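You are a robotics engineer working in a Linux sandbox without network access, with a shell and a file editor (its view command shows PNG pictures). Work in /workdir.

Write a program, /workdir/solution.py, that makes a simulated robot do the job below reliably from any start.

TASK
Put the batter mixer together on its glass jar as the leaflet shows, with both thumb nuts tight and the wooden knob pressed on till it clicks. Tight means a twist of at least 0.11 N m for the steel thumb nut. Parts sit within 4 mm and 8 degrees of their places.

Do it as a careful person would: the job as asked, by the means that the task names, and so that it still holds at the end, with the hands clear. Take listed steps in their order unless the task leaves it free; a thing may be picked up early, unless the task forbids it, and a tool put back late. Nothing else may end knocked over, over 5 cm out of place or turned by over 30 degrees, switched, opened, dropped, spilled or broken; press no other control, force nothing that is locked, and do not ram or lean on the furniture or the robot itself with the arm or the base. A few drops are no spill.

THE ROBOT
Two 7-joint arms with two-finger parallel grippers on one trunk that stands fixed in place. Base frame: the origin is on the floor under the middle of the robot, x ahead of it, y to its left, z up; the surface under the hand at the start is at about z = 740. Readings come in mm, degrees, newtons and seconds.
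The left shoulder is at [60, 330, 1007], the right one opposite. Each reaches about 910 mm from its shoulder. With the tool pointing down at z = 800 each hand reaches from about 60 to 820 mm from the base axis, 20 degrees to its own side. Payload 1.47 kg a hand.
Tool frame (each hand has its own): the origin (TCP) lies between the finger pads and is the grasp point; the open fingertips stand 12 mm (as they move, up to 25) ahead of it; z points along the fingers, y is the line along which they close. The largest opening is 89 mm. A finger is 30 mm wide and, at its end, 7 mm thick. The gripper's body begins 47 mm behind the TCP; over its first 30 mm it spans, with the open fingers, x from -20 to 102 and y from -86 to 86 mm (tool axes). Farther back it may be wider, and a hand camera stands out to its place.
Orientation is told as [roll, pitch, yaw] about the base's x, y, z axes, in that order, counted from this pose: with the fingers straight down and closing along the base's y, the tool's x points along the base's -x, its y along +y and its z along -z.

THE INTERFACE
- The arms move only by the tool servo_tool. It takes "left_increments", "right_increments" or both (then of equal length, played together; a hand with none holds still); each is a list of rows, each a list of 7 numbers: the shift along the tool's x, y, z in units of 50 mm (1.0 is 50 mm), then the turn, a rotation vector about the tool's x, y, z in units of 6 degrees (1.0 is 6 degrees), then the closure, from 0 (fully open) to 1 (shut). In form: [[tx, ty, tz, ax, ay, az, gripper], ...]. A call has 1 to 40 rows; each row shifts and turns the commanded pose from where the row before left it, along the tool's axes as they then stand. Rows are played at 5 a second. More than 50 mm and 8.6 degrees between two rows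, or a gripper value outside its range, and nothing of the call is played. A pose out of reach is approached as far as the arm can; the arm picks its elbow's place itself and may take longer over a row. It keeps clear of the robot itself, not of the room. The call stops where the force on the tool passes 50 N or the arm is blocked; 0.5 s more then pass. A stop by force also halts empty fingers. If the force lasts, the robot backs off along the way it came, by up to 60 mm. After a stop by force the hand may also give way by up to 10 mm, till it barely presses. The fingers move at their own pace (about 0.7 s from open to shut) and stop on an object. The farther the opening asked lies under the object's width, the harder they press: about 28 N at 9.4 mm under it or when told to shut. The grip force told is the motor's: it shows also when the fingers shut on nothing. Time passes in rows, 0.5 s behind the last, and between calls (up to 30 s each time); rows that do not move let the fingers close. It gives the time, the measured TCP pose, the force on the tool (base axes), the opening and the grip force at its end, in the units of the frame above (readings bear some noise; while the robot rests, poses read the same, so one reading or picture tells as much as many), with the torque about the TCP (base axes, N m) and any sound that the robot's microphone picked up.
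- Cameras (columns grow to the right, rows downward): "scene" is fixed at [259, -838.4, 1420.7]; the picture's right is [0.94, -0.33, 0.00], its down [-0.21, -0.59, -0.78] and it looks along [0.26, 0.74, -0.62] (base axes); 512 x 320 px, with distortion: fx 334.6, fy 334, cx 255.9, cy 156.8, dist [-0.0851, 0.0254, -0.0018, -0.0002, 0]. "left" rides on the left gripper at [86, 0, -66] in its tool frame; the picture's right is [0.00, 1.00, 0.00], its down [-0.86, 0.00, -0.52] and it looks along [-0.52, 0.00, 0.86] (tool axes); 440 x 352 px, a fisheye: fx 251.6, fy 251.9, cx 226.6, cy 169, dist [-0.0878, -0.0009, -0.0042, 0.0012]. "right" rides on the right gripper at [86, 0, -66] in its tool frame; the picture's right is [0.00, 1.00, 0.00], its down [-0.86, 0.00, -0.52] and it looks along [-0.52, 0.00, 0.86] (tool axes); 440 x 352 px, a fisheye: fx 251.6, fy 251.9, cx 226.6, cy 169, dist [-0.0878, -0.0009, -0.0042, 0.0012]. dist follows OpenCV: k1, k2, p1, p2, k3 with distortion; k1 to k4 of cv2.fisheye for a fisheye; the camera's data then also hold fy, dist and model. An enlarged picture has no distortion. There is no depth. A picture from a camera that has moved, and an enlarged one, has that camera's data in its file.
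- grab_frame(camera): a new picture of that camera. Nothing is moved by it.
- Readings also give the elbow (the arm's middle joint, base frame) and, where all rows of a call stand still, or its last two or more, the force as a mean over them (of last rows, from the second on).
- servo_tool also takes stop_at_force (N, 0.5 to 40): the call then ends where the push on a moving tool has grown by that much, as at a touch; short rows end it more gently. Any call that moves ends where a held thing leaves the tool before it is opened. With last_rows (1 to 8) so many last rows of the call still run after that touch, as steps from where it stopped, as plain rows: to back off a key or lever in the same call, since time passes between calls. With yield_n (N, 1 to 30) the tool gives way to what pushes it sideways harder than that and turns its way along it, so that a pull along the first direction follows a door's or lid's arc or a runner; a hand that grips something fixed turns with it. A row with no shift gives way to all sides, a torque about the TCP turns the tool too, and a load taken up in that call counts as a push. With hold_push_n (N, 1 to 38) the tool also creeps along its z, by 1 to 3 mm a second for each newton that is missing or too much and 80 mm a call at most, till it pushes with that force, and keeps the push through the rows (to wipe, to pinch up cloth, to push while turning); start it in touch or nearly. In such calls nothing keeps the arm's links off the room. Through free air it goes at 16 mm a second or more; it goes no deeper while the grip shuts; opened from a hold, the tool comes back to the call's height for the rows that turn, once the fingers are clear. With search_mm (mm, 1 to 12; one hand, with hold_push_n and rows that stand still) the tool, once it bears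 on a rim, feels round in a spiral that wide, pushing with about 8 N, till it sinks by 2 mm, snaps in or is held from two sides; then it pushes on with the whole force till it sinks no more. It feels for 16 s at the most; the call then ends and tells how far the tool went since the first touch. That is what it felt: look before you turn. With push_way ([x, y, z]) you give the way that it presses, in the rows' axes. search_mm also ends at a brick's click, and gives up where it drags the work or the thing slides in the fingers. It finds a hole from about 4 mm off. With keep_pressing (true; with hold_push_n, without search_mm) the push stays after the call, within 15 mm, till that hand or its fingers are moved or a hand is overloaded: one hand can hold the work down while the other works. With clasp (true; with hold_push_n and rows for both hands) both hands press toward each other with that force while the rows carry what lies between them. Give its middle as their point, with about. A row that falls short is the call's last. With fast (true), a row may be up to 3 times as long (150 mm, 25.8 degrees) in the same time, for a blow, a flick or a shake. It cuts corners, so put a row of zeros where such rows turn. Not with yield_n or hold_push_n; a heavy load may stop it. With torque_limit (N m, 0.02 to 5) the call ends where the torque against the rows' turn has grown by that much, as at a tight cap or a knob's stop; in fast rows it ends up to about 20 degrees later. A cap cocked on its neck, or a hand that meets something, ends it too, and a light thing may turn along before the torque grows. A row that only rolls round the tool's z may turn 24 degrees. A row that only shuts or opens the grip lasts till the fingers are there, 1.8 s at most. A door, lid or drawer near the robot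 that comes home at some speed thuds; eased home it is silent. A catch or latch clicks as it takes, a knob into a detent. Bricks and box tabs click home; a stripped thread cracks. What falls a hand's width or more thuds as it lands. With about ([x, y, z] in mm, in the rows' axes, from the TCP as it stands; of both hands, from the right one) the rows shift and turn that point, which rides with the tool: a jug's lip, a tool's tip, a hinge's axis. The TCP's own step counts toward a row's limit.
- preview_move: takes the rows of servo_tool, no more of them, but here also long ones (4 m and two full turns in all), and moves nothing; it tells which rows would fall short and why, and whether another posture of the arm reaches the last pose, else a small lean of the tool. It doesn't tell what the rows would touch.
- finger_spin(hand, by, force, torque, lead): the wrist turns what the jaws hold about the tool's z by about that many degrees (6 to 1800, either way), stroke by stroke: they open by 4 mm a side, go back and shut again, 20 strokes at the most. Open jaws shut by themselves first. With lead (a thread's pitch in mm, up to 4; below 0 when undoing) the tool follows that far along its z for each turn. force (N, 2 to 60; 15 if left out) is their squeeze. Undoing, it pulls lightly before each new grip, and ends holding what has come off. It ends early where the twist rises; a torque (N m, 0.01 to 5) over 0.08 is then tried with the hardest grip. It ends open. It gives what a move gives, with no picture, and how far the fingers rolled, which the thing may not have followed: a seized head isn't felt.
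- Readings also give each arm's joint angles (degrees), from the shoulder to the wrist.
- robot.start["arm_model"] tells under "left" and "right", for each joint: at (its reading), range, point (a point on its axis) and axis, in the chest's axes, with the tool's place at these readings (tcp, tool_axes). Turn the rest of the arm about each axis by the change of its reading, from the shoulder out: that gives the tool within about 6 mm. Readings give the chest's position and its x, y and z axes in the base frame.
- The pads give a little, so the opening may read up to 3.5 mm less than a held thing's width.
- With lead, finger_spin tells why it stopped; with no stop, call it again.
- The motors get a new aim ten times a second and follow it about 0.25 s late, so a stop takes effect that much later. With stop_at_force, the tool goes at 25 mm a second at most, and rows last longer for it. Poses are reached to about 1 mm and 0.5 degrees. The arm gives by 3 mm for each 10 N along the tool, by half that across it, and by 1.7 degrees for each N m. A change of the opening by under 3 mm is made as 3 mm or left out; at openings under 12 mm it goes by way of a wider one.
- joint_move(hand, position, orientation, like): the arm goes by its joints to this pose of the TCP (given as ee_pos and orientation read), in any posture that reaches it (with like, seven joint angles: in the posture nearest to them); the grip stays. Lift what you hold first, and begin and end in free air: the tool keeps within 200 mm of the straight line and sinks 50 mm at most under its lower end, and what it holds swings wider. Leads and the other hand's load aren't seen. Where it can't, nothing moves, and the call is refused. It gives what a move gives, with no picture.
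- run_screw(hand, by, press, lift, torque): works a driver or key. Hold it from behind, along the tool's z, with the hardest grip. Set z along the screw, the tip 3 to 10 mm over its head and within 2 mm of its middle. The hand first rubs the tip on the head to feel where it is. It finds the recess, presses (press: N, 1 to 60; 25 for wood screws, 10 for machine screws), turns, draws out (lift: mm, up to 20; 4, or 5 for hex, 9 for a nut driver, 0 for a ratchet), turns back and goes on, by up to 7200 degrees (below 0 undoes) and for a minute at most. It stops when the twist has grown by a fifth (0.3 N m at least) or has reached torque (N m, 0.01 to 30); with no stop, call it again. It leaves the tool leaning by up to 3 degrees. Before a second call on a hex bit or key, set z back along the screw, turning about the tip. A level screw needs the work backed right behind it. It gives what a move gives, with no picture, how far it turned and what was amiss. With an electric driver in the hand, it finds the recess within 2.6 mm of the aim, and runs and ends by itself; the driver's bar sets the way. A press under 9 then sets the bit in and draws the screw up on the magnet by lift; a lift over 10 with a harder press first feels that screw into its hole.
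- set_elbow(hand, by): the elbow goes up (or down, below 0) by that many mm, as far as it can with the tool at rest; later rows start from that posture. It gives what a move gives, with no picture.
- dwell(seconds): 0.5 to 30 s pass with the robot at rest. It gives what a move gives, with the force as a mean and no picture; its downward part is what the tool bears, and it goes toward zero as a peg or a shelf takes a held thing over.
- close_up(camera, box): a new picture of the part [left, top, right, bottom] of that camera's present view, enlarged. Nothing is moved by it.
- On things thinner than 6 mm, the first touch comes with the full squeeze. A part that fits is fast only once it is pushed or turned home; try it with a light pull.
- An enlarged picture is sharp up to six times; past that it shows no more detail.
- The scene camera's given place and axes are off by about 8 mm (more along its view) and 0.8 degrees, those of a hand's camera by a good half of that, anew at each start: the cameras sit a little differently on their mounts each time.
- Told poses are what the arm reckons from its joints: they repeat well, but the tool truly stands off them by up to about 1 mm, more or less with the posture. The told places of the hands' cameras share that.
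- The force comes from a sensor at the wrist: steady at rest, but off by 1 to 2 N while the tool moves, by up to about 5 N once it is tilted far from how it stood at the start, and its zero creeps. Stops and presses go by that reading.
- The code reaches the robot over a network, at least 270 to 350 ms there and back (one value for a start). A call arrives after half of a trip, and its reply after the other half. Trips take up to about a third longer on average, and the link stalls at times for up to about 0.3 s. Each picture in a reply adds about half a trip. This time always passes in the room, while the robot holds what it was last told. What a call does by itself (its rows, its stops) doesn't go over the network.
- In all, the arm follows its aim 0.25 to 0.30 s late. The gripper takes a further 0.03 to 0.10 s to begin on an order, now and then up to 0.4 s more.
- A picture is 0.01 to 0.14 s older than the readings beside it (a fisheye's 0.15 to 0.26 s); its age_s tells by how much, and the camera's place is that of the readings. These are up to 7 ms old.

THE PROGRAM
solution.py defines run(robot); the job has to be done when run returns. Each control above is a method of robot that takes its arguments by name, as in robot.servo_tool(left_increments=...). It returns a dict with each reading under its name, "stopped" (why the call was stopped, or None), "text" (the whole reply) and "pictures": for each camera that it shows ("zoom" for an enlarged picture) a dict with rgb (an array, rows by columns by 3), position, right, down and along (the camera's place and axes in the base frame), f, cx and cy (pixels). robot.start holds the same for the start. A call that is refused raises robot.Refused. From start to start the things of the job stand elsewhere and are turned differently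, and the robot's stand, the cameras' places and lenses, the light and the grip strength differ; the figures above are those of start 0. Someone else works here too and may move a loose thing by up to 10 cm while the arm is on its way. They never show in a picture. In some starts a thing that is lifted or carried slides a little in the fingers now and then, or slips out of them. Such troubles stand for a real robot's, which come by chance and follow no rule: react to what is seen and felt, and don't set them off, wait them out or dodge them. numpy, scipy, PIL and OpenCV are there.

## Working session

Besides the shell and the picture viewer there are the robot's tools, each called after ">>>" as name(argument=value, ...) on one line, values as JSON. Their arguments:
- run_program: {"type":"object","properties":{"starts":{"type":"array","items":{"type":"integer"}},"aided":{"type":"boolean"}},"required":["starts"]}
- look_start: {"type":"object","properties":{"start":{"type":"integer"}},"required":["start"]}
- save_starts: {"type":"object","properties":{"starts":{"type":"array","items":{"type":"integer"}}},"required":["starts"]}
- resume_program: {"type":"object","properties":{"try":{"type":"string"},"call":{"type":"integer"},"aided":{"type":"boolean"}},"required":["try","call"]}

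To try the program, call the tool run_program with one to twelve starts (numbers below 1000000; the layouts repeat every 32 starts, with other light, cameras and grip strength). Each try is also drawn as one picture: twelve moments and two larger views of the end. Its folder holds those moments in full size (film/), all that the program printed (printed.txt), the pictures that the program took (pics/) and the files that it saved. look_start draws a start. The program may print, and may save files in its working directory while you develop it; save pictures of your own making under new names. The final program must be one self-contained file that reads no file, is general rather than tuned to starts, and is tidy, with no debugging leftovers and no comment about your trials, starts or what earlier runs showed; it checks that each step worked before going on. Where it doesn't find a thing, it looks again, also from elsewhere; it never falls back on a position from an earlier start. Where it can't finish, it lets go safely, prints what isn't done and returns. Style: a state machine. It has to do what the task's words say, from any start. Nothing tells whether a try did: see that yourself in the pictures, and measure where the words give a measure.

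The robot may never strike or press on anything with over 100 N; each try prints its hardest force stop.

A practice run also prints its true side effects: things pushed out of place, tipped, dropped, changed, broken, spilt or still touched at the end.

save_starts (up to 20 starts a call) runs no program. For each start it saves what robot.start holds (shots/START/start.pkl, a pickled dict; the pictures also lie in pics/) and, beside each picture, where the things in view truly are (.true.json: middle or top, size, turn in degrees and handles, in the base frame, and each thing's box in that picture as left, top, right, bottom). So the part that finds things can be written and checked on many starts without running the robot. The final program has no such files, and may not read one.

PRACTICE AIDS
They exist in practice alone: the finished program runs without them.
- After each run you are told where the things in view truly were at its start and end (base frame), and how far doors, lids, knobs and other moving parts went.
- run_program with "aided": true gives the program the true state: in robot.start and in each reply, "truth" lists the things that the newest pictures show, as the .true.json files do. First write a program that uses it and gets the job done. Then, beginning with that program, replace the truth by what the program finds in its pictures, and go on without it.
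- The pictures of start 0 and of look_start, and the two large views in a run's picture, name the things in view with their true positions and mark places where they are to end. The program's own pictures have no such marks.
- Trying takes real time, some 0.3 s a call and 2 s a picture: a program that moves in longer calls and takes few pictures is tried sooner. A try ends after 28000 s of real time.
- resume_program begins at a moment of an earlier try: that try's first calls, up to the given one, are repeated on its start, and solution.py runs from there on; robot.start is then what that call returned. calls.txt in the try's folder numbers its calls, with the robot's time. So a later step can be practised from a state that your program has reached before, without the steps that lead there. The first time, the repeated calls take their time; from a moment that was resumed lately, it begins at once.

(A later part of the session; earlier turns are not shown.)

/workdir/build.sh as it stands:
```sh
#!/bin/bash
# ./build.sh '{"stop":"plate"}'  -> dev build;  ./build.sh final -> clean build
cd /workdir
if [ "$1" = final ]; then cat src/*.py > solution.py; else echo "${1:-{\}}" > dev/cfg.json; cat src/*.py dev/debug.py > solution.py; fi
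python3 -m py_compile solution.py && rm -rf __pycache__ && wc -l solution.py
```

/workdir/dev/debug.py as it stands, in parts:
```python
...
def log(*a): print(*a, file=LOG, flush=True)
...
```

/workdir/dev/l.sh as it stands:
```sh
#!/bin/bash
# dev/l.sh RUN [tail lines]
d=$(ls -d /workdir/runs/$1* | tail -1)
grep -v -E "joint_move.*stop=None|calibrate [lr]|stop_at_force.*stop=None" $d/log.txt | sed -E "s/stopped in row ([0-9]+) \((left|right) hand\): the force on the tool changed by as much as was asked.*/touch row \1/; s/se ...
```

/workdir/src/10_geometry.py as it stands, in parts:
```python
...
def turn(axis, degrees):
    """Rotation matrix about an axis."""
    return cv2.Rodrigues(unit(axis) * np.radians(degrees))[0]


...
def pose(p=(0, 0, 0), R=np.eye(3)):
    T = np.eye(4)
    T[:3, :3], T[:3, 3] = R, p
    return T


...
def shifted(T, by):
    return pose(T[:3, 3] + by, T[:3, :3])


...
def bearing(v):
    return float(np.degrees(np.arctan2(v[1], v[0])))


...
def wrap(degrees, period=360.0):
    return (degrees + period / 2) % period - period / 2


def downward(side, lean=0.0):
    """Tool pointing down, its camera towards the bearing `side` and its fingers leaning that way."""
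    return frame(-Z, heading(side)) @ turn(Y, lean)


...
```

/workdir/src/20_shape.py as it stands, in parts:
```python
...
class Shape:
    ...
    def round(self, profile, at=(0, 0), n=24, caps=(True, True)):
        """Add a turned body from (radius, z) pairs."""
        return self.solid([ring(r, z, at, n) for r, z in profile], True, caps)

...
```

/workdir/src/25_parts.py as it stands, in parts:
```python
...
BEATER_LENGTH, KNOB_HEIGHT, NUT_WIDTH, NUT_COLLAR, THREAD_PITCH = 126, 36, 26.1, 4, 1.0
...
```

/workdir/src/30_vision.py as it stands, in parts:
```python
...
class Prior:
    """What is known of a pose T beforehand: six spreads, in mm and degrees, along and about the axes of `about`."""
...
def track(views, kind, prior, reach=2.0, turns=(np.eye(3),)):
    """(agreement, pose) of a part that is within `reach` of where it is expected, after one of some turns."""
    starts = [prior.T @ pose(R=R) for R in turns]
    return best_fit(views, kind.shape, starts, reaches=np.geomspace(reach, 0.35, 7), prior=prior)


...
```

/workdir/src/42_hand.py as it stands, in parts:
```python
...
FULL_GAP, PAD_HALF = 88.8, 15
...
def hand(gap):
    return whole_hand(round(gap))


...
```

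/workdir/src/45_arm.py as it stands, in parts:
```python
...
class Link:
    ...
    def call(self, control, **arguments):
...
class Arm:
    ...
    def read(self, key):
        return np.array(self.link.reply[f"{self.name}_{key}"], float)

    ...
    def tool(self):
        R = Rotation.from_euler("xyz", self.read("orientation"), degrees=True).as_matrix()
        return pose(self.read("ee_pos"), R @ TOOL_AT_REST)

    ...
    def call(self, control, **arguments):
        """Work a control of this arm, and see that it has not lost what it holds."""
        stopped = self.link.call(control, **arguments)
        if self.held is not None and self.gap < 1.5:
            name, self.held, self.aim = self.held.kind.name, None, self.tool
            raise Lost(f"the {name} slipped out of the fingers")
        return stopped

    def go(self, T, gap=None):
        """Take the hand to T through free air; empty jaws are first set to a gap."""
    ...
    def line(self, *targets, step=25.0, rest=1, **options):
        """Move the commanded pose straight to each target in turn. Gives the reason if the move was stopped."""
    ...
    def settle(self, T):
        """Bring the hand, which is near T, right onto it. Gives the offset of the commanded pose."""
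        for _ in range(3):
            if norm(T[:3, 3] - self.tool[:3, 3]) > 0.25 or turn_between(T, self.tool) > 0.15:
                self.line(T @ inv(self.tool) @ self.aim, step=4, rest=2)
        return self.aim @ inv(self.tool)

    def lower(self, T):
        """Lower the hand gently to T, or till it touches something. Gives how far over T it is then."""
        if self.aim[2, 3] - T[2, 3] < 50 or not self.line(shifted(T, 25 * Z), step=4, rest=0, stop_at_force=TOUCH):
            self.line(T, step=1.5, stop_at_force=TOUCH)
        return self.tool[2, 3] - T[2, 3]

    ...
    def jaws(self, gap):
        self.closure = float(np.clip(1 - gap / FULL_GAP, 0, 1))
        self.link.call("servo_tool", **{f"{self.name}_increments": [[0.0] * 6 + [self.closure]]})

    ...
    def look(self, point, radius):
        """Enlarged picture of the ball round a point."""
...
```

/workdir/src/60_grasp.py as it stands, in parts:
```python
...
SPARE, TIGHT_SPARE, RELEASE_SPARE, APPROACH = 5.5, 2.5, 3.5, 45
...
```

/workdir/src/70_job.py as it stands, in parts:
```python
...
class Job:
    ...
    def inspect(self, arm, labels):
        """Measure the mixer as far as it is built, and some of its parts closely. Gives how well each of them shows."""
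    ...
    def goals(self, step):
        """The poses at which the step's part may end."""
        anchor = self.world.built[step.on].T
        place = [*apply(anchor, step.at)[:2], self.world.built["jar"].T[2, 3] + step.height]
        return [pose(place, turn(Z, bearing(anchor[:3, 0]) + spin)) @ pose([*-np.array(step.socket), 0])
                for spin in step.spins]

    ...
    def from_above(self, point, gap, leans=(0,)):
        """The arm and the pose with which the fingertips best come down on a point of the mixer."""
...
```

```bash
cd /workdir && dev/l.sh 026 140 230
```

```text
== #443 t=927 real=7 thumb nut 1: resume_nut
== #445 t=931 real=11 thumb nut 1: check
 fit87 inspect r plate a=0.79 core [566.65 -79.87 867.92] tilt 0.2 yaw -90.7 d [0.04 0.26 0.14] r [0.22 -0.03 -0.5 ]
 fit88 locate r thumb nut a=0.63 core [576.2 -29.96 902.87] tilt 0.3 yaw -1.2 d [0.02 -0.01 0.09] r [-0.15 -0.28 -0.59]
== #452 t=939 real=21 thumb nut 1: tighten
 #455 off right [0.06 -0.52 -2.14] 0.4 at [576.24 -29.98 923.14]
 #456 off right [0.52 -0.83 -1.98] 0.5 at [576.18 -29.47 925.28]
 #457 off right [-0.21 -1.13 -1.72] 0.4 at [575.71 -29.17 925.12]
 #458 off right [0.16 -0.85 -1.66] 0.4 at [576.44 -28.85 924.86]
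 #459 finger_spin right {'hand': 'right', 'by': 720, 'lead': 1.0, 'torque': 0.17} pos [575.3 -29.6 920.6] F [0. -0.5 -0.1] M [0.08 0. 0.01] gap 39.3 stop=None ['fingers rolled: 720.0']
 fit89 tighten r thumb nut a=0.82 core [575.28 -29.65 901.04] tilt 0.2 yaw -1.2 d [-0.92 0.29 0.72] r [0.03 0.07 0.02]
 #465 finger_spin right {'hand': 'right', 'by': 720, 'lead': 1.0, 'torque': 0.17} pos [575.3 -29. 920.3] F [0.3 -0.8 0. ] M [0.11 0.06 0.01] gap 39.3 stop=None ['fingers rolled: 720.0']
 fit90 tighten r thumb nut a=0.85 core [575.1 -29.46 899.06] tilt 0.0 yaw -0.2 d [-0.18 0.19 -0.97] r [0.15 0.19 1.05]
 #471 finger_spin right {'hand': 'right', 'by': 720, 'lead': 1.0, 'torque': 0.17} pos [575.1 -29.8 917.8] F [0.5 -0.9 0.2] M [0.13 0.07 0.01] gap 39.3 stop=None ['fingers rolled: 720.0']
 fit91 tighten r thumb nut a=0.85 core [574.98 -29.86 897.01] tilt 0.1 yaw 0.6 d [-0.12 -0.4 -0.52] r [0.03 0.06 0.74]
 #477 finger_spin right {'hand': 'right', 'by': 720, 'lead': 1.0, 'torque': 0.17} pos [576.1 -30.9 918.2] F [0.4 -1.2 -0.2] M [0.16 0.05 0. ] gap 39.3 stop=the twist at the wrist rose to the torque asked for ['fingers rolled: 11.0
 fit92 tighten r thumb nut a=0.85 core [576.46 -30.27 896.86] tilt 0.1 yaw 16.7 d [1.48 -0.43 -1.07] r [-0.17 0.04 16.12]
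 #483 finger_spin right {'hand': 'right', 'by': 720, 'lead': 1.0, 'torque': 0.17} pos [579.2 -34.4 918. ] F [0.4 -1.2 -0.2] M [0.16 0.05 0. ] gap 39.3 stop=the twist at the wrist rose to the torque asked for ['fingers rolled: 2.0'
 fit93 tighten r thumb nut a=0.14 core [576.51 -29.92 897.76] tilt 0.3 yaw 19.3 d [0.15 0.32 0.03] r [-0.08 0.12 2.56]
== #485 t=1163 real=444 thumb nut 1: check
 fit94 inspect r plate a=0.13 core [565.86 -80.27 866.39] tilt 0.2 yaw -90.8 d [0.42 -0.8 -1.53] r [-0.34 0.2 -0.12]
 fit95 inspect r plate a=0.69 core [563.05 -82.27 868.07] tilt 0.1 yaw -97.7
 fit96 locate r thumb nut a=0.78 core [578.41 -34.44 897.42] tilt 0.3 yaw 7.3 d [-0.35 -0.54 -0.35] r [0.21 0.23 -2.44]
== #492 t=1171 real=455 thumb nut 2: choose
== #492 t=1171 real=455 thumb nut 2: find
 #493 off right [-1.51 0.44 -0.94] 0.3 at [520.01 -549.34 809.34]
 fit97 identify r thumb nut a=0.69 core [548.17 -495.22 759.88] tilt 0.2 yaw -84.6
== #496 t=1182 real=467 thumb nut 2: plan
 plan right cost 3.9 gcost 1.3 tilt 0 side -40 pitch 0 g [0. 0. 26.82] room 30.0 open 11 3.6s
== #496 t=1182 real=472 thumb nut 2: pick
 fit98 take r thumb nut a=0.80 core [548.63 -495.29 760.04] tilt 0.1 yaw -85.4 d [0.46 -0.07 0.16] r [-0.1 0.15 -0.79]
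 fit99 held r thumb nut a=0.70 core [548.78 -494.97 805. ] d [-0.18 -0.04 -0.06] r [0.01 -0.04 -0.11]
== #506 t=1207 real=495 thumb nut 2: fit
 fit100 inspect r plate a=0.80 core [562.93 -82.68 867.49] tilt 0.1 yaw -97.8 d [0.42 -0.07 -0.58] r [-0.06 0.16 -0.13]
 fit101 held r thumb nut a=0.67 core [565.72 -133.22 921.05] d [-0.06 -0.01 0.06] r [0.01 -0.03 0.08]
 #517 right {saf: 5} pos [564.3 -132.8 921.2] F [0.5 -1.1 0.5] M [0.09 0.11 0. ] gap 26.1 stop=touch row 13
== #519 t=1234 real=541 thumb nut 2: check
 fit102 inspect r plate a=0.81 core [562.74 -82.35 867.7 ] tilt 0.3 yaw -97.8 d [-0.3 -0.23 0.21] r [-0.1 0.19 0.01]
 fit103 locate r thumb nut a=0.58 core [564.96 -133.22 902.38] tilt 0.6 yaw -67.9 d [-0.02 0.02 -0.59] r [0.15 -0.6 -0.21]
== #526 t=1242 real=551 thumb nut 2: tighten
 #533 finger_spin right {'hand': 'right', 'by': 720, 'lead': 1.0, 'torque': 0.17} pos [564. -133.9 921.2] F [0.4 -1.1 0.2] M [0.15 0.05 0. ] gap 40.8 stop=None ['fingers rolled: 720.0']
 fit104 tighten r thumb nut a=0.84 core [564.77 -134.14 900.65] tilt 0.2 yaw -67.1 d [0.78 -0.53 -0.28] r [-0.01 0.49 0.81]
 #539 finger_spin right {'hand': 'right', 'by': 720, 'lead': 1.0, 'torque': 0.17} pos [563.7 -133.2 918.5] F [0.4 -1.4 0.1] M [0.19 0.06 0.01] gap 40.8 stop=None ['fingers rolled: 720.0']
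 fit105 tighten r thumb nut a=0.84 core [564.34 -132.85 898.97] tilt 0.3 yaw -68.0 d [-1.35 0.12 0.74] r [-0.03 -0.2 -0.97]
 #545 finger_spin right {'hand': 'right', 'by': 720, 'lead': 1.0, 'torque': 0.17} pos [563.6 -132.6 916. ] F [0.8 -1.4 0.1] M [0.18 0.12 0. ] gap 40.8 stop=None ['fingers rolled: 720.0']
 fit106 tighten r thumb nut a=0.85 core [563.87 -132.53 897.06] tilt 0.3 yaw -37.8 d [-0.48 -0.32 -0. ] r [0.03 0.08 30.28]
 #551 finger_spin right {'hand': 'right', 'by': 720, 'lead': 1.0, 'torque': 0.17} pos [562.5 -132.7 917.3] F [0.7 -1.3 0.2] M [0.18 0.09 0. ] gap 39.6 stop=the twist at the wrist rose to the torque asked for ['fingers rolled: 11.0
 fit107 tighten r thumb nut a=0.82 core [562.98 -132.81 897.4 ] tilt 0.3 yaw -20.1 d [-0.53 -0.77 0.33] r [0.01 -0.08 17.63]
 #557 finger_spin right {'hand': 'right', 'by': 720, 'lead': 1.0, 'torque': 0.17} pos [563.2 -133.5 918.2] F [0.6 -1.5 0.3] M [0.2 0.08 0. ] gap 40.8 stop=the twist at the wrist rose to the torque asked for ['fingers rolled: 1.0']
 fit108 tighten r thumb nut a=0.82 core [562. -133.2 897.22] tilt 0.2 yaw -21.1 d [-0.79 -0.7 -0.71] r [0.1 0.16 -1.01]
== #559 t=1466 real=963 thumb nut 2: check
 fit109 inspect r plate a=0.77 core [561.48 -82.4 867.62] tilt 0.3 yaw -98.0 d [0.23 -1.24 -0.08] r [0.08 0.1 -0.15]
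 fit110 locate r thumb nut a=0.66 core [561.48 -133. 896.93] tilt 0.4 yaw -20.2 d [-2.01 -0.39 -0.13] r [0.28 -0.29 1.04]
== #566 t=1474 real=973 crank: choose
== #566 t=1474 real=973 crank: find
 fit111 identify l crank a=0.73 core [396.01 2.22 760.85] tilt 0.3 yaw -177.9
== #572 t=1491 real=990 crank: plan
 plan left cost 3.1 gcost 2.5 tilt 0 side 2 pitch 0 g [-8. 0. 27.] room 17.2 open 11 1.1s
== #572 t=1491 real=991 crank: pick
 fit112 take l crank a=0.75 core [396.1 2.5 761.27] tilt 0.4 yaw -178.0 d [0.09 0.27 0.42] r [0.4 0.46 -0.12]
 fit113 held l crank a=0.66 core [395.57 1.97 806.6 ] d [-0.31 0.04 -0.04] r [-0.05 -0.18 0.09]
== #582 t=1512 real=1012 crank: fit
 fit114 inspect l plate a=0.78 core [560.64 -81.77 867.46] tilt 0.4 yaw -98.0 d [-0.51 -0.91 -0.16] r [0.27 -0.64 -0.04]
 fit115 locate l red gear a=0.69 core [569.64 -83.16 876.18] tilt 0.1 yaw 169.4 d [-0.18 0.25 -0.66] r [-0.06 -0.1 -2.24]
 refused joint_move was refused: it found no way there; nothing moved
 fit116 held l crank a=0.61 core [573.76 -60.11 940.29] d [-0.09 0.01 0.22] r [-0.04 0.35 0.04]
== #602 t=1553 real=1078 crank: check
 fit117 inspect l plate a=0.71 core [560.87 -81.59 867.61] tilt 0.3 yaw -98.0 d [-0.21 0.2 0.14] r [-0.39 0.16 -0.05]
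 fit118 locate l crank a=0.61 core [573.67 -60.75 914.17] tilt 2.1 yaw 79.6 d [-0.27 0.78 -0.82] r [0.23 2.13 0.16]
== #609 t=1561 real=1088 knob: choose
== #609 t=1561 real=1088 knob: find
 fit119 identify l knob a=0.13 core [306.94 455.61 777.27] tilt 16.1 yaw -132.8
 fit120 identify l stand a=0.11 core [308.97 455.15 770.49] tilt 5.4 yaw 3.1
!! ['find', 'refute'] the knob is not where it seemed to be
== #617 t=1584 real=1107 knob: survey
 #637 off left [2.1 0.91 0.9 ] 0.2 at [330. 478.39 1100. ]
 stock rails 571,-280; knob 487,-347; stand 656,176; stand 654,91; jar 560,-82; beater 548,-54; beater 541,-106; plate 561,-82; brass gear 549,-54; brass gear 541,-105; red gear 570,-83; bridge 570,-82; thumb nut 577,-34; thumb nu
== #650 t=1643 real=1169 knob: calibrate
== #650 t=1643 real=1169 knob: choose
== #650 t=1643 real=1169 knob: find
 fit121 identify r knob a=0.77 core [487.16 -346.97 764.05] tilt 79.9 yaw -152.4
 fit122 identify r stand a=0.14 core [493.35 -339.34 760.68] tilt 5.5 yaw -4.7
== #654 t=1660 real=1185 knob: plan
 plan right cost 6.7 gcost 1.7 tilt 35 side -144 pitch 45 g [16.88 -0. 34.39] room 30.0 open 11 5.5s
== #654 t=1660 real=1194 knob: pick
 fit123 take r knob a=0.77 core [486.75 -347.13 763.87] tilt 80.0 yaw 36.9 d [-0.4 -0.16 -0.17] r [-0.02 -0.15 -0.14]
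 fit124 held r knob a=0.65 core [486.4 -346.99 809.37] d [-0.43 -0.06 0.09] r [-0. -0.13 -0.37]
== #664 t=1689 real=1220 knob: fit
 #665 off right [-0.19 -1.44 2.28] 0.3 at [565.49 -72.06 1058.22]
 fit125 inspect r plate a=0.73 core [561.49 -82.31 867.94] tilt 0.3 yaw -98.6 d [0.63 0.71 0.33] r [-0.02 0.38 -0.52]
 fit126 locate r crank a=0.76 core [574.5 -61.03 914.7 ] tilt 2.2 yaw 79.5 d [0.62 0.89 -0.64] r [0.11 2.23 0.43]
 fit127 held r knob a=0.70 core [578.09 -38.2 965.89] d [-0.08 -0. 0.04] r [0. 0.08 0.12]
== #678 t=1722 real=1269 knob: check
 fit128 inspect r plate a=0.78 core [561.37 -82.38 867.73] tilt 0.3 yaw -98.5 d [0.08 -0.11 -0.2 ] r [0.03 0.07 0.02]
 fit129 locate r knob a=0.71 core [578.64 -37.63 939.24] tilt 2.7 yaw -67.9 d [-0.19 0.03 -0.95] r [-1.21 -2.39 2.45]
== #685 t=1731 real=1279 knob: press
 #692 off right [1.85 0.68 6.74] 0.7 at [578.05 -38.18 972.86]
 #693 off right [1.95 1.08 10.64] 0.9 at [578.05 -38.18 968.86]
 #694 off right [2.05 1.18 13.94] 1.0 at [578.05 -38.18 964.46]
!! ['press'] the knob has not clicked
 last reply: time_s: 1758.6 | left_ee_pos: [332.2, 479.1, 1100.9] | left_orientation: [0.0, 0.0, 179.8] | left_force: [-0.6, -0.4, 0.1] | left_finger_gap: 88.8 | left_gripper_force: 0.0 | left_joint angles: [-1.9, -34.3, -18.5, 12
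== #695 t=1759 real=1331 knob: choose
== #695 t=1759 real=1331 knob: check
 fit130 inspect r plate a=0.77 core [561.7 -82.32 867.66] tilt 0.3 yaw -98.3 d [-0.11 0.32 -0.07] r [0.27 -0.04 0.24]
 fit131 locate r knob a=0.76 core [579.01 -37.61 938.02] tilt 2.6 yaw -67.2 d [0.11 0.55 -2.27] r [-1.14 -2.3 0.38]
== #702 t=1767 real=1341 knob: press
 #709 off right [1.32 0.23 5.35] 0.5 at [577.68 -37.63 972.95]
 #710 off right [1.62 0.23 9.35] 0.6 at [577.68 -37.63 968.95]
 #711 off right [2.42 0.43 14.05] 0.7 at [577.68 -37.63 964.55]
!! ['press'] the knob has not clicked
 last reply: time_s: 1793.6 | left_ee_pos: [332.3, 479.1, 1100.9] | left_orientation: [0.0, 0.0, 179.8] | left_force: [-0.9, -0.2, -0.2] | left_finger_gap: 88.8 | left_gripper_force: 0.1 | left_joint angles: [-1.9, -34.3, -18.4, 1
== #712 t=1794 real=1389 knob: choose
== #712 t=1794 real=1389 knob: check
 fit132 inspect r plate a=0.79 core [561.57 -81.85 868.49] tilt 0.1 yaw -98.5 d [-0.45 -0.2 0.83] r [0.02 -0.17 -0.3 ]
 fit133 locate r knob a=0.79 core [578.77 -37.5 938.8 ] tilt 2.5 yaw -67.5 d [0.16 0.4 -2.83] r [-1.29 -2.18 -0.07]
== #719 t=1801 real=1399 knob: press
 #726 off right [0.24 1.81 4.57] 0.4 at [578.76 -38.01 974.13]
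 #727 off right [1.04 1.61 8.27] 0.5 at [578.76 -38.01 970.13]
 #728 off right [1.04 1.81 12.57] 0.8 at [578.76 -38.01 965.73]
!! ['press'] the knob has not clicked
 last reply: time_s: 1826.3 | left_ee_pos: [332.3, 478.8, 1100.8] | left_orientation: [0.0, 0.0, 179.8] | left_force: [-0.8, -0.2, -0.6] | left_finger_gap: 88.8 | left_gripper_force: 0.0 | left_joint angles: [-1.9, -34.4, -18.4, 1
```

View /workdir/runs/026_start0/film.png

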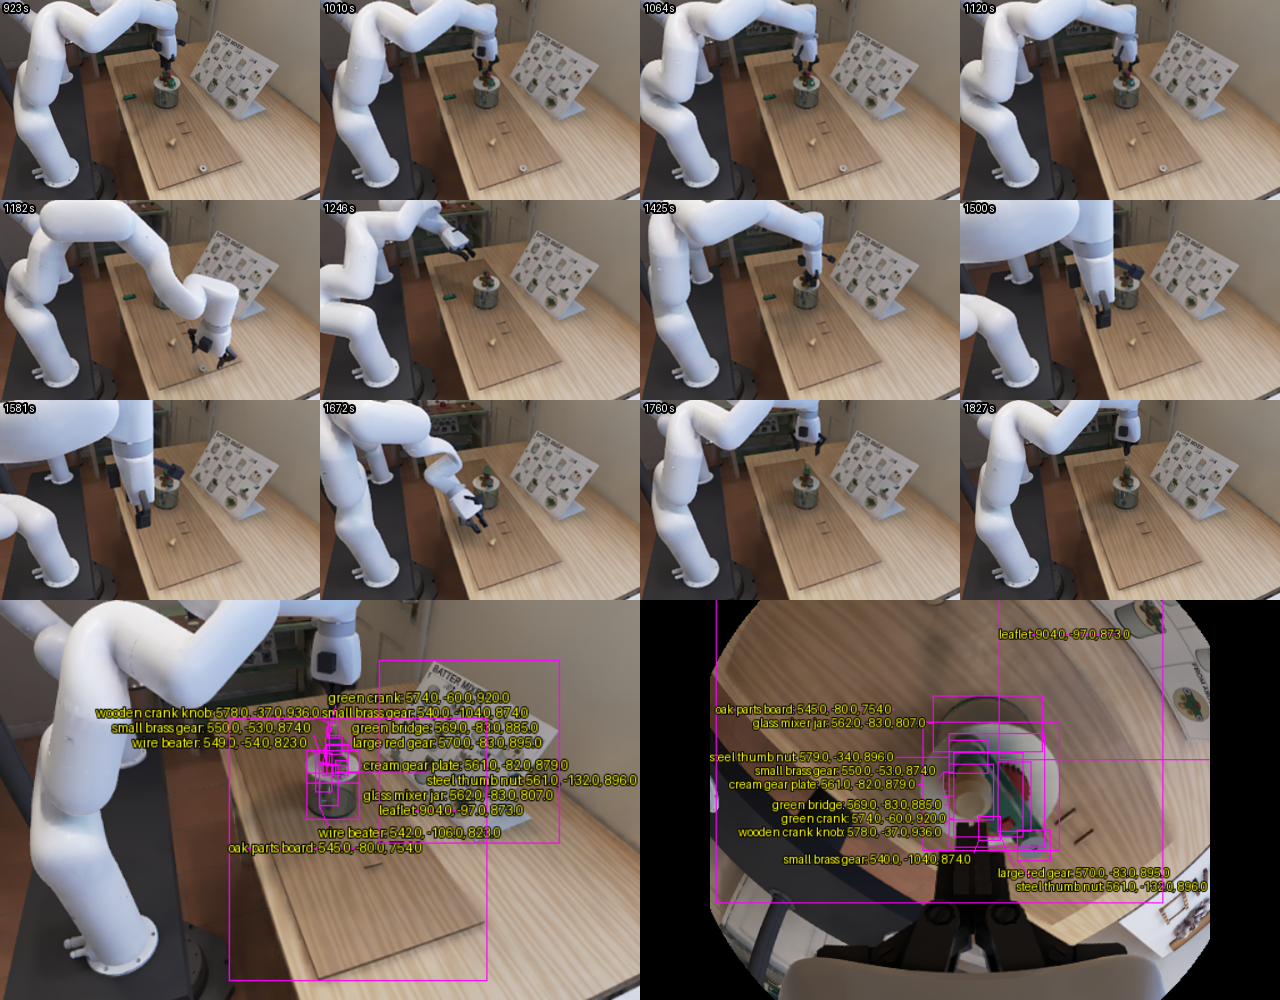

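```bash
cd /workdir && grep -n -i -E "click|sound" runs/026_start0/log.txt | cut -c1-260 | head; grep -E "#(67[3-8]|68[6-9]|69[0-5]) " runs/026_start0/log.txt | cut -c1-220; sed -n 1,3p runs/026_start0/calls.txt; ls runs/026_start0 runs/004_start0
```

```text
125:!!  ['press'] the knob has not clicked
139:!!  ['press'] the knob has not clicked
153:!!  ['press'] the knob has not clicked
   #676 servo_tool right {'stop_at_force': 5} pos [584.2 -53.8 954.8] F [ 1.6 -2.7  0.6] M [0.21 0.17 0.06] gap 24.9 stop=None []
== #678 t=1722 real=1269 knob: check
   #691 servo_tool right {'stop_at_force': 5} pos [578.9 -37.8 980.3] F [ 0.9 -1.   0.4] M [0.11 0.13 0.  ] gap 0.0 stop=None []
   #692 servo_tool right {'stop_at_force': 18} pos [579.9 -37.5 979.6] F [ 0.2 -0.7  7.8] M [ 0.07  0.13 -0.01] gap 0.0 stop=None []
   #692 off right [1.85 0.68 6.74] 0.7 at [578.05 -38.18 972.86]
   #693 servo_tool right {'stop_at_force': 28} pos [580.  -37.1 979.5] F [-0.3 -1.9 12.8] M [0.03 0.19 0.  ] gap 0.0 stop=None []
   #693 off right [ 1.95  1.08 10.64] 0.9 at [578.05 -38.18 968.86]
   #694 servo_tool right {'stop_at_force': 39} pos [580.1 -37.  978.4] F [-1.9 -2.6 17.1] M [-0.02  0.24  0.  ] gap 0.0 stop=None []
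   #694 off right [ 2.05  1.18 13.94] 1.0 at [578.05 -38.18 964.46]
== #695 t=1759 real=1331 knob: choose
== #695 t=1759 real=1331 knob: check
1 6.2 s servo_tool
2 7.5 s servo_tool
3 11.2 s joint_move
runs/004_start0:
calls.txt
film
film.png
leaf.png
pics
printed.txt
solution.py

runs/026_start0:
calls.txt
film
film.png
fit
log.txt
pics
printed.txt
solution.py
state
survey3.pkl
```

View /workdir/runs/004_start0/leaf.png

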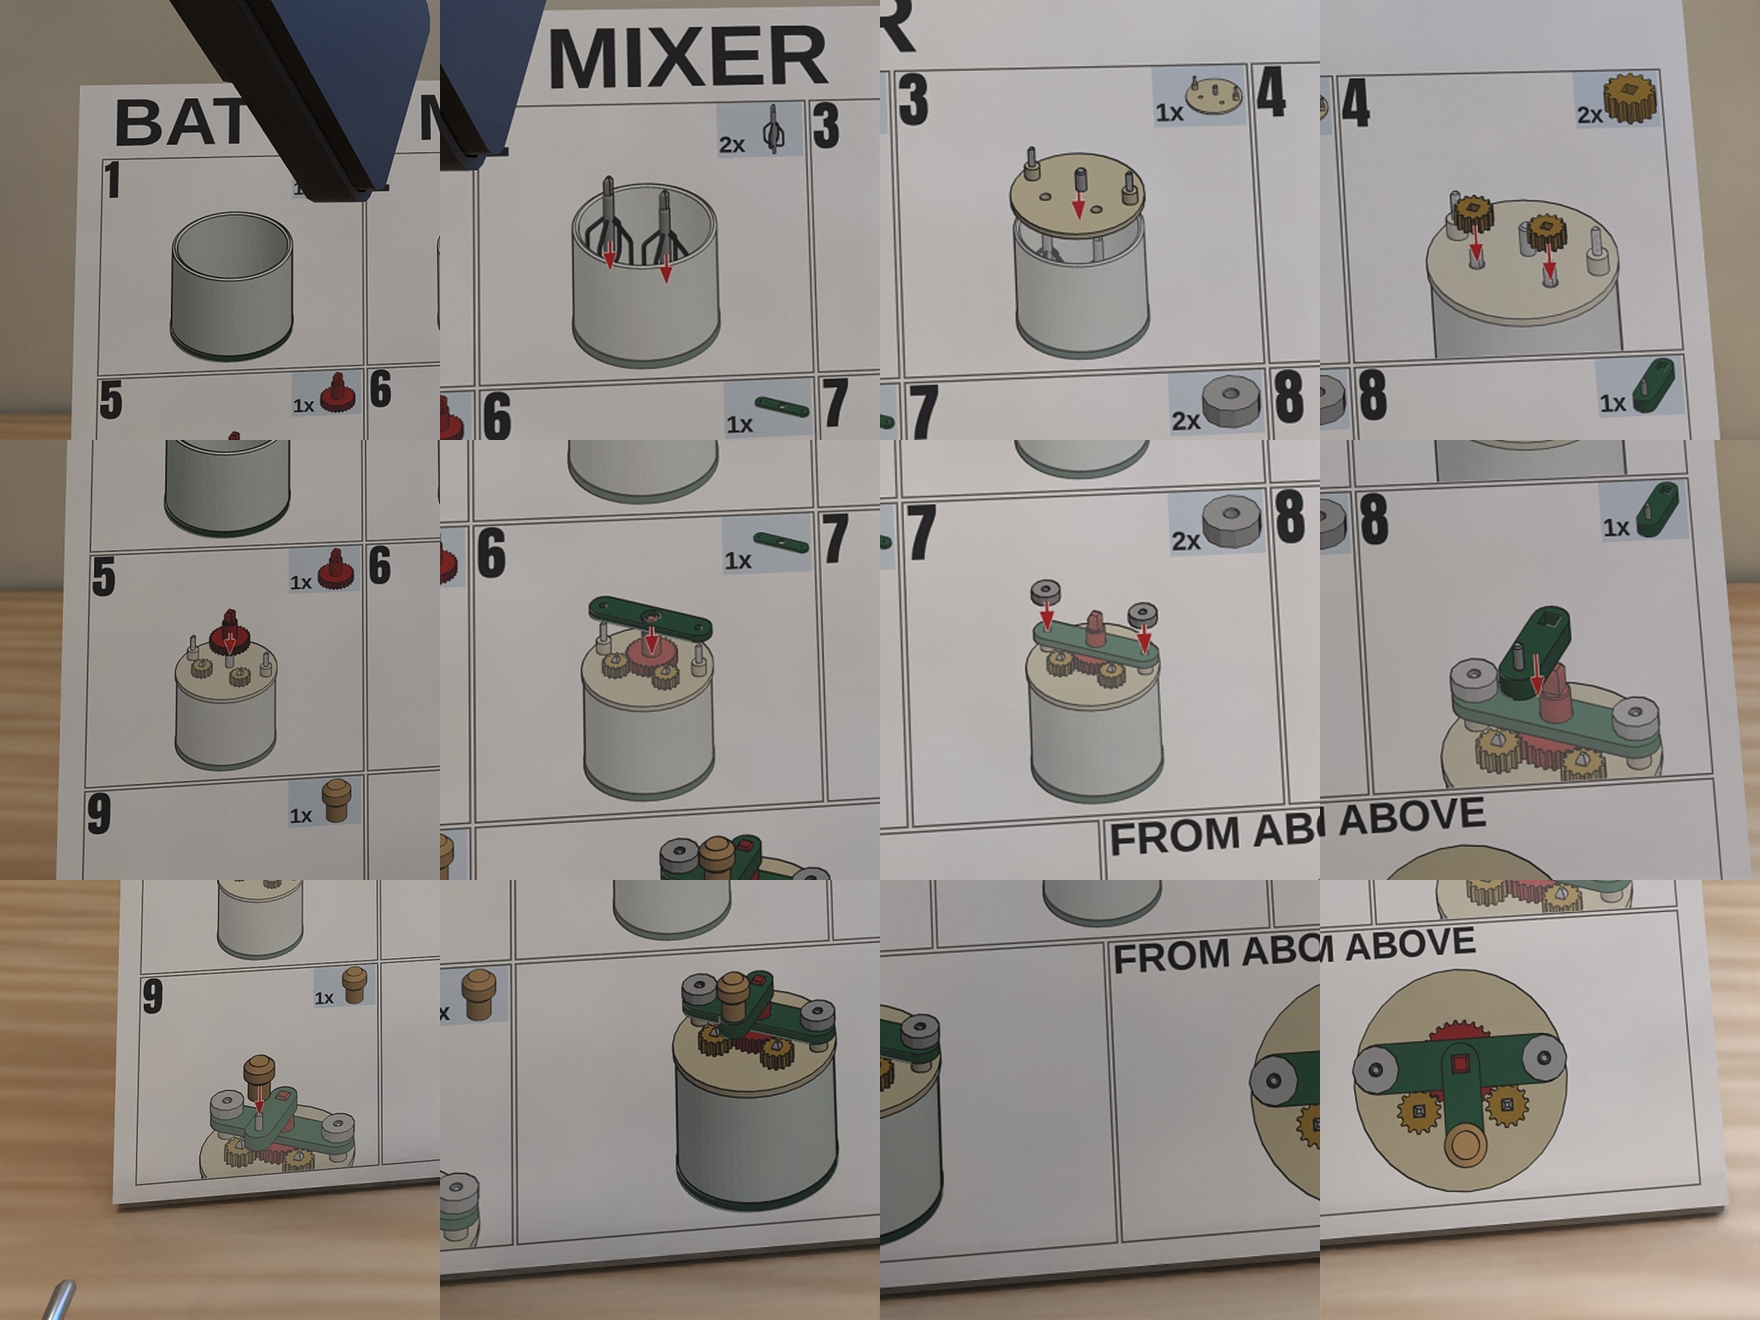

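```bash
cd /workdir
cat > dev/h3.py <<'E'
def hook(job):
    arm, nut = job.arm, job.part
    arm.aim, arm.closure = arm.tool, 1 - arm.gap / FULL_GAP
    nut.T = shifted(nut.T, -6 * Z); plate = job.world.built['plate']
    def see(p=True):
        v = arm.look(nut.core, 26)
        s, nut.T = track([v], nut.kind, Prior(nut.T, (1,1,2,1,1,30)), 2, [turn(Z,a) for a in (-6,0,6,12)])
        if p:
            v = arm.look(plate.core, 80); s, plate.T = track([v], plate.kind, Prior(plate.T, (3,3,1,.5,.5,3)), 2)
    see()
    T = pose(nut.T[:3, 3] + (NUT_COLLAR + 24.7) * Z, downward(bearing(nut.T[:3,0]) + 15 + 30 * round((bearing(arm.tool[:3, 0]) - bearing(nut.T[:3,0]) - 15) / 30)))
    arm.settle(T); log(arm.read('joint angles'), arm.read('wrist_torque'), arm.read('force'))
    arm.jaws(0); log('shut', arm.read('wrist_torque'), arm.read('force'), arm.gap)
    y0 = bearing(arm.tool[:3, 0])
    for i, d in enumerate([3]*12 + [-3]*9):
        arm.line(arm.aim @ pose(R=turn(Z, d)), step=3, rest=2)
        log(i, 'aim %.1f' % wrap(y0 - bearing(arm.aim[:3, 0])), 'yaw %.1f' % wrap(y0 - bearing(arm.tool[:3, 0])), arm.tool[:3, 3], 'M', arm.read('wrist_torque'), 'F', arm.read('force'), arm.gap)
        if i % 3 == 2: see()
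    log(job.link.reply['text'])
E
./build.sh '{"hook":["thumb nut 1:tighten","/workdir/dev/h3.py"],"troubles":0,"resume":"/workdir/runs/026_start0/state/452_tighten.pkl"}'; sed -n 469,473p runs/026_start0/calls.txt
```

```text
2096 solution.py
469 1062.8 s servo_tool
470 1064.3 s servo_tool
471 1113.7 s finger_spin
472 1114.1 s close_up
473 1115.8 s servo_tool
```

>>> resume_program(try="026_start0", call=472)

```text
start 0: the program ran to its end; ended at 1167 s after 41 calls; force stops 0; side effects: mixer nut1 is still touched; picture: runs/027_start0/film.png
truly, at the start (base frame, mm): wire beater middle [600.0, 112.0, 771.0], turned -89.0 degrees; wire beater middle [661.0, 49.0, 771.0], turned -81.0 degrees; cream gear plate middle [454.0, 204.0, 775.0], turned 150.0 degrees; small brass gear middle [629.0, -327.0, 758.0], turned 141.0 degrees; small brass gear middle [610.0, -276.0, 758.0], turned 177.0 degrees; large red gear middle [580.0, -392.0, 779.0], turned -116.0 degrees; green bridge middle [570.0, -280.0, 764.0], turned -90.0 degrees; green crank middle [396.0, 2.0, 767.0], turned -178.0 degrees; steel thumb nut middle [548.0, -495.0, 759.0], turned 65.0 degrees; steel thumb nut middle [684.0, -435.0, 759.0], turned -1.0 degrees; wooden crank knob middle [488.0, -345.0, 764.0], turned 107.0 degrees; glass mixer jar middle [565.0, -80.0, 807.0], turned -90.0 degrees; oak parts board middle [545.0, -80.0, 754.0], turned -90.0 degrees
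truly, at the end (base frame, mm): wire beater middle [548.0, -57.0, 823.0], turned 178.0 degrees; wire beater middle [548.0, -108.0, 823.0], turned -91.0 degrees; cream gear plate middle [565.0, -82.0, 879.0], turned -89.0 degrees; small brass gear middle [548.0, -57.0, 874.0], turned 93.0 degrees; small brass gear middle [549.0, -108.0, 875.0], turned -179.0 degrees; large red gear middle [574.0, -82.0, 895.0], turned 1.0 degrees; green bridge middle [573.0, -82.0, 885.0], turned -89.0 degrees; green crank middle [396.0, 3.0, 767.0], turned -178.0 degrees; steel thumb nut middle [548.0, -495.0, 759.0], turned 65.0 degrees; steel thumb nut middle [573.0, -32.0, 896.0], turned -11.0 degrees; wooden crank knob middle [488.0, -345.0, 764.0], turned 107.0 degrees; glass mixer jar middle [563.0, -83.0, 807.0], turned -92.0 degrees; oak parts board middle [545.0, -80.0, 754.0], turned -90.0 degrees; leaflet middle [904.0, -97.0, 873.0], turned -84.0 degrees
```

```bash
cd /workdir && head -42 runs/027_start0/log.txt | sed -E 's/ +/ /g; s/ d \[.*//' | cut -c1-170
```

```text
== #452 t=1114 real=322 thumb nut 1: tighten
 fit89 see r thumb nut a=0.85 core [575.02 -29.97 896.98] tilt 0.1 yaw 0.5
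 fit90 see r plate a=0.63 core [564.16 -79.43 867.38] tilt 0.3 yaw -87.9
[ 41. 27.2 -13.3 89.4 6.4 64.1 160.7] [0.13 0.04 0.01] [ 0.2 -0.9 0. ]
shut [0.14 0.06 0. ] [ 0.4 -1. 0.2] 26.1
0 aim 2.7 yaw 2.5 [575.2 -30. 917.8] M [0.11 0.06 0.07] F [ 1. -1.5 0. ] 26.1
1 aim 5.7 yaw 5.5 [575.4 -30.1 917.8] M [0.13 0.05 0.08] F [ 1. -1.6 0.2] 26.1
2 aim 8.7 yaw 8.4 [575.5 -30.2 917.8] M [0.16 0.04 0.15] F [ 2.7 -1.5 0. ] 26.1
 fit91 see r thumb nut a=0.69 core [575.48 -30.52 897.06] tilt 0.1 yaw -7.7
 fit92 see r plate a=0.61 core [564.11 -79.83 867.33] tilt 0.4 yaw -87.6
3 aim 11.7 yaw 11.6 [575.6 -30.5 917.6] M [0.16 0.03 0.17] F [ 3.1 -1.2 -0.2] 26.1
4 aim 14.7 yaw 14.5 [576.2 -30.3 917.7] M [ 0.07 -0.04 0.15] F [ 2.6 -2.4 -0.3] 26.1
5 aim 17.7 yaw 17.5 [576. -30.6 917.9] M [ 0.14 -0.03 0.24] F [ 4.4 -1.7 -0.1] 26.4
 fit93 see r thumb nut a=0.69 core [576.16 -30.72 897.38] tilt 0.1 yaw -14.9
 fit94 see r plate a=0.61 core [563.91 -79.73 867.34] tilt 0.6 yaw -87.6
6 aim 20.7 yaw 20.2 [576.3 -31. 917.9] M [ 0.14 -0.04 0.3 ] F [ 4.1 -2.8 -0.2] 26.4
 #470 off right [ 1.53 -0.99 0.56] 0.6 at [574.97 -30.51 917.44]
7 aim 23.7 yaw 23.6 [576.5 -31.5 918. ] M [0.16 0. 0.2 ] F [ 3.7 -3.4 -0.1] 26.4
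 #471 off right [ 1.43 -1.89 0.46] 0.5 at [574.97 -30.51 917.44]
8 aim 26.7 yaw 26.6 [576.4 -32.4 917.9] M [0.08 0.01 0.19] F [ 2.1 -5.3 -0.1] 26.4
 fit95 see r thumb nut a=0.70 core [576.82 -32.43 897.2 ] tilt 0.1 yaw -22.2
 fit96 see r plate a=0.48 core [560.6 -80.71 867.72] tilt 0.8 yaw -87.0
 #474 off right [ 1.13 -2.49 0.26] 0.6 at [574.97 -30.51 917.44]
9 aim 29.7 yaw 29.7 [576.1 -33. 917.7] M [0.01 0.07 0.15] F [ 1.1 -5.8 0.7] 26.4
 #475 off right [ 0.63 -2.89 0.26] 0.7 at [574.97 -30.51 917.44]
10 aim 32.7 yaw 32.6 [575.6 -33.4 917.7] M [0. 0.01 0.15] F [ 1.2 -5.8 0.4] 26.4
 #476 off right [ 0.43 -2.89 0.46] 0.8 at [574.97 -30.51 917.44]
11 aim 35.7 yaw 36.0 [575.4 -33.4 917.9] M [-0.1 0.09 0.13] F [ 0.2 -6.7 1.2] 26.4
 fit97 see r thumb nut a=0.70 core [575.98 -33.58 896.95] tilt 0.5 yaw -31.5
 fit98 see r plate a=0.04 core [560.64 -80.48 867.34] tilt 0.8 yaw -87.9
 #479 off right [ 0.93 -2.39 0.36] 0.6 at [574.97 -30.51 917.44]
12 aim 32.7 yaw 33.1 [575.9 -32.9 917.8] M [0.07 0.07 0.1 ] F [ 0.2 -5.9 0.7] 26.4
13 aim 29.7 yaw 30.2 [575.4 -32.1 917.8] M [0.14 0.07 0. ] F [ 0.7 -4.7 0.4] 26.4
 #481 off right [-0.07 -1.19 0.36] 0.7 at [574.97 -30.51 917.44]
14 aim 26.7 yaw 27.2 [574.9 -31.7 917.8] M [ 0.15 0.05 -0.06] F [-0.7 -4.9 0.9] 26.4
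 fit99 see r thumb nut a=0.71 core [575.3 -31.86 897.12] tilt 0.5 yaw -24.3
 fit100 see r plate a=0.11 core [560.07 -80.01 868.05] tilt 0.6 yaw -88.0
15 aim 23.7 yaw 24.1 [574.8 -31.5 917.8] M [ 0.12 0.08 -0.12] F [-1.2 -4.6 1.1] 26.1
16 aim 20.7 yaw 21.1 [574.5 -31.5 917.8] M [ 0.07 0.1 -0.13] F [-1.2 -4.6 1.2] 26.1
 #486 off right [-0.57 -0.69 0.16] 0.8 at [574.97 -30.51 917.44]
17 aim 17.7 yaw 18.1 [574.4 -31.2 917.6] M [ 0.09 0.06 -0.16] F [-3.3 -4.5 1.5] 26.1
 fit101 see r thumb nut a=0.69 core [574.13 -31.54 896.72] tilt 0.2 yaw -19.0
```

```bash
cd /workdir && sed -n 43,52p runs/027_start0/log.txt | sed -E 's/ +/ /g; s/ d \[.*//' | cut -c1-170; grep -c . runs/027_start0/log.txt; grep -i -E "crack|sound" runs/027_start0/log.txt | head -3
cat > dev/h4.py <<'E'
def hook(job):
    knob, seat = job.part, job.goals(job.step)[0][:3, 3]
    arm, T = job.from_above(seat + KNOB_HEIGHT * Z, 0, (0, 10, 20))
    arm.go(shifted(T, 25 * Z), 0)
    offset = arm.settle(shifted(T, 18 * Z))
    arm.lower(offset @ shifted(T, -3 * Z))
    for push in (12, 20, 28, 36):
        arm.call('servo_tool', **{arm.name + '_increments': [[0.0] * 6 + [1.0]] * 12}, hold_push_n=push)
        log([l for l in job.link.reply['text'].split('\n') if not any(k in l for k in ('left', 'chest', 'elbow', 'joint'))])
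        log({k: v for k, v in job.link.reply.items() if not k.startswith(('left', 'right', 'chest', 'arm_', 'pictures', 'text'))})
    arm.aim = arm.tool
    arm.line(shifted(arm.aim, APPROACH * Z), step=6)
    job.inspect(arm, ('knob', 'crank'))
E
./build.sh '{"hook":["knob:press","/workdir/dev/h4.py"],"troubles":0,"resume":"/workdir/runs/026_start0/state/685_press.pkl"}'
```

```text
 fit102 see r plate a=0.56 core [560.24 -80.55 867.47] tilt 0.5 yaw -87.2
 #489 off right [-1.37 -0.59 0.06] 0.8 at [574.97 -30.51 917.44]
18 aim 14.7 yaw 15.2 [573.6 -31.1 917.5] M [ 0.04 0.06 -0.16] F [-3.2 -3.8 1.9] 26.4
 #490 off right [-1.57 -0.89 0.06] 0.8 at [574.97 -30.51 917.44]
19 aim 11.7 yaw 12.2 [573.4 -31.4 917.5] M [ 0.14 0.21 -0.12] F [-3. -4.4 1.7] 26.4
 #491 off right [-1.37 -1.29 0.26] 0.8 at [574.97 -30.51 917.44]
20 aim 8.7 yaw 9.4 [573.6 -31.8 917.7] M [ 0.04 0.21 -0.15] F [-3.7 -4.6 2.1] 26.4
 fit103 see r thumb nut a=0.71 core [573.24 -32.18 896.95] tilt 0.1 yaw -11.2
 fit104 see r plate a=0.16 core [560.45 -80.91 867.75] tilt 0.4 yaw -86.7
0.98 times; it has an f, cx and cy of its own
52
2096 solution.py
```

>>> resume_program(try="026_start0", call=685)

```text
start 0: the program crashed; ended at 1766 s after 13 calls; force stops 0; side effects: none; picture: runs/028_start0/film.png
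truly, at the start (base frame, mm): wire beater middle [600.0, 112.0, 771.0], turned -89.0 degrees; wire beater middle [661.0, 49.0, 771.0], turned -81.0 degrees; cream gear plate middle [454.0, 204.0, 775.0], turned 150.0 degrees; small brass gear middle [629.0, -327.0, 758.0], turned 141.0 degrees; small brass gear middle [610.0, -276.0, 758.0], turned 177.0 degrees; large red gear middle [580.0, -392.0, 779.0], turned -116.0 degrees; green bridge middle [570.0, -280.0, 764.0], turned -90.0 degrees; green crank middle [396.0, 2.0, 767.0], turned -178.0 degrees; steel thumb nut middle [548.0, -495.0, 759.0], turned 65.0 degrees; steel thumb nut middle [684.0, -435.0, 759.0], turned -1.0 degrees; wooden crank knob middle [488.0, -345.0, 764.0], turned 107.0 degrees; glass mixer jar middle [565.0, -80.0, 807.0], turned -90.0 degrees; oak parts board middle [545.0, -80.0, 754.0], turned -90.0 degrees
truly, at the end (base frame, mm): wire beater middle [549.0, -54.0, 823.0], turned 171.0 degrees; wire beater middle [542.0, -105.0, 823.0], turned -101.0 degrees; cream gear plate middle [561.0, -81.0, 879.0], turned -100.0 degrees; small brass gear middle [550.0, -53.0, 874.0], turned 83.0 degrees; small brass gear middle [540.0, -104.0, 874.0], turned 170.0 degrees; large red gear middle [570.0, -83.0, 895.0], turned -11.0 degrees; green bridge middle [569.0, -83.0, 885.0], turned -100.0 degrees; green crank middle [574.0, -60.0, 920.0], turned 79.0 degrees; steel thumb nut middle [561.0, -132.0, 896.0], turned 69.0 degrees; steel thumb nut middle [579.0, -34.0, 896.0], turned -25.0 degrees; wooden crank knob middle [578.0, -37.0, 936.0], turned -44.0 degrees; glass mixer jar middle [562.0, -83.0, 807.0], turned -95.0 degrees; oak parts board middle [545.0, -80.0, 754.0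], turned -90.0 degrees; leaflet middle [904.0, -97.0, 873.0], turned -84.0 degrees
Traceback (most recent call last):
  File "solution.py", line 2089, in run
    while state is not None: state = job.advance(state)
                                     ~~~~~~~~~~~^^^^^^^
  File "solution.py", line 2071, in advance
    exec(open(CFG['hook'][1]).read(), globals()); return hook(self)
                                                         ~~~~^^^^^^
  File "<string>", line 13, in hook
  File "solution.py", line 1651, in inspect
    for _ in self.use(arm).tour(apply(built["jar"].T, [0, 0, DECK if "plate" in built else 70]), 80, 2):
             ~~~~~~~~~~~~~~~~~~^^^^^^^^^^^^^^^^^^^^^^^^^^^^^^^^^^^^^^^^^^^^^^^^^^^^^^^^^^^^^^^^^^^^^^^^
  File "solution.py", line 1306, in tour
    self.go(T)
    ~~~~~~~^^^
  File "solution.py", line 1202, in go
    raise Trouble(f"the {self.name} hand did not get where it was sent")
<run_path>.Trouble: the right hand did not get where it was sent
```

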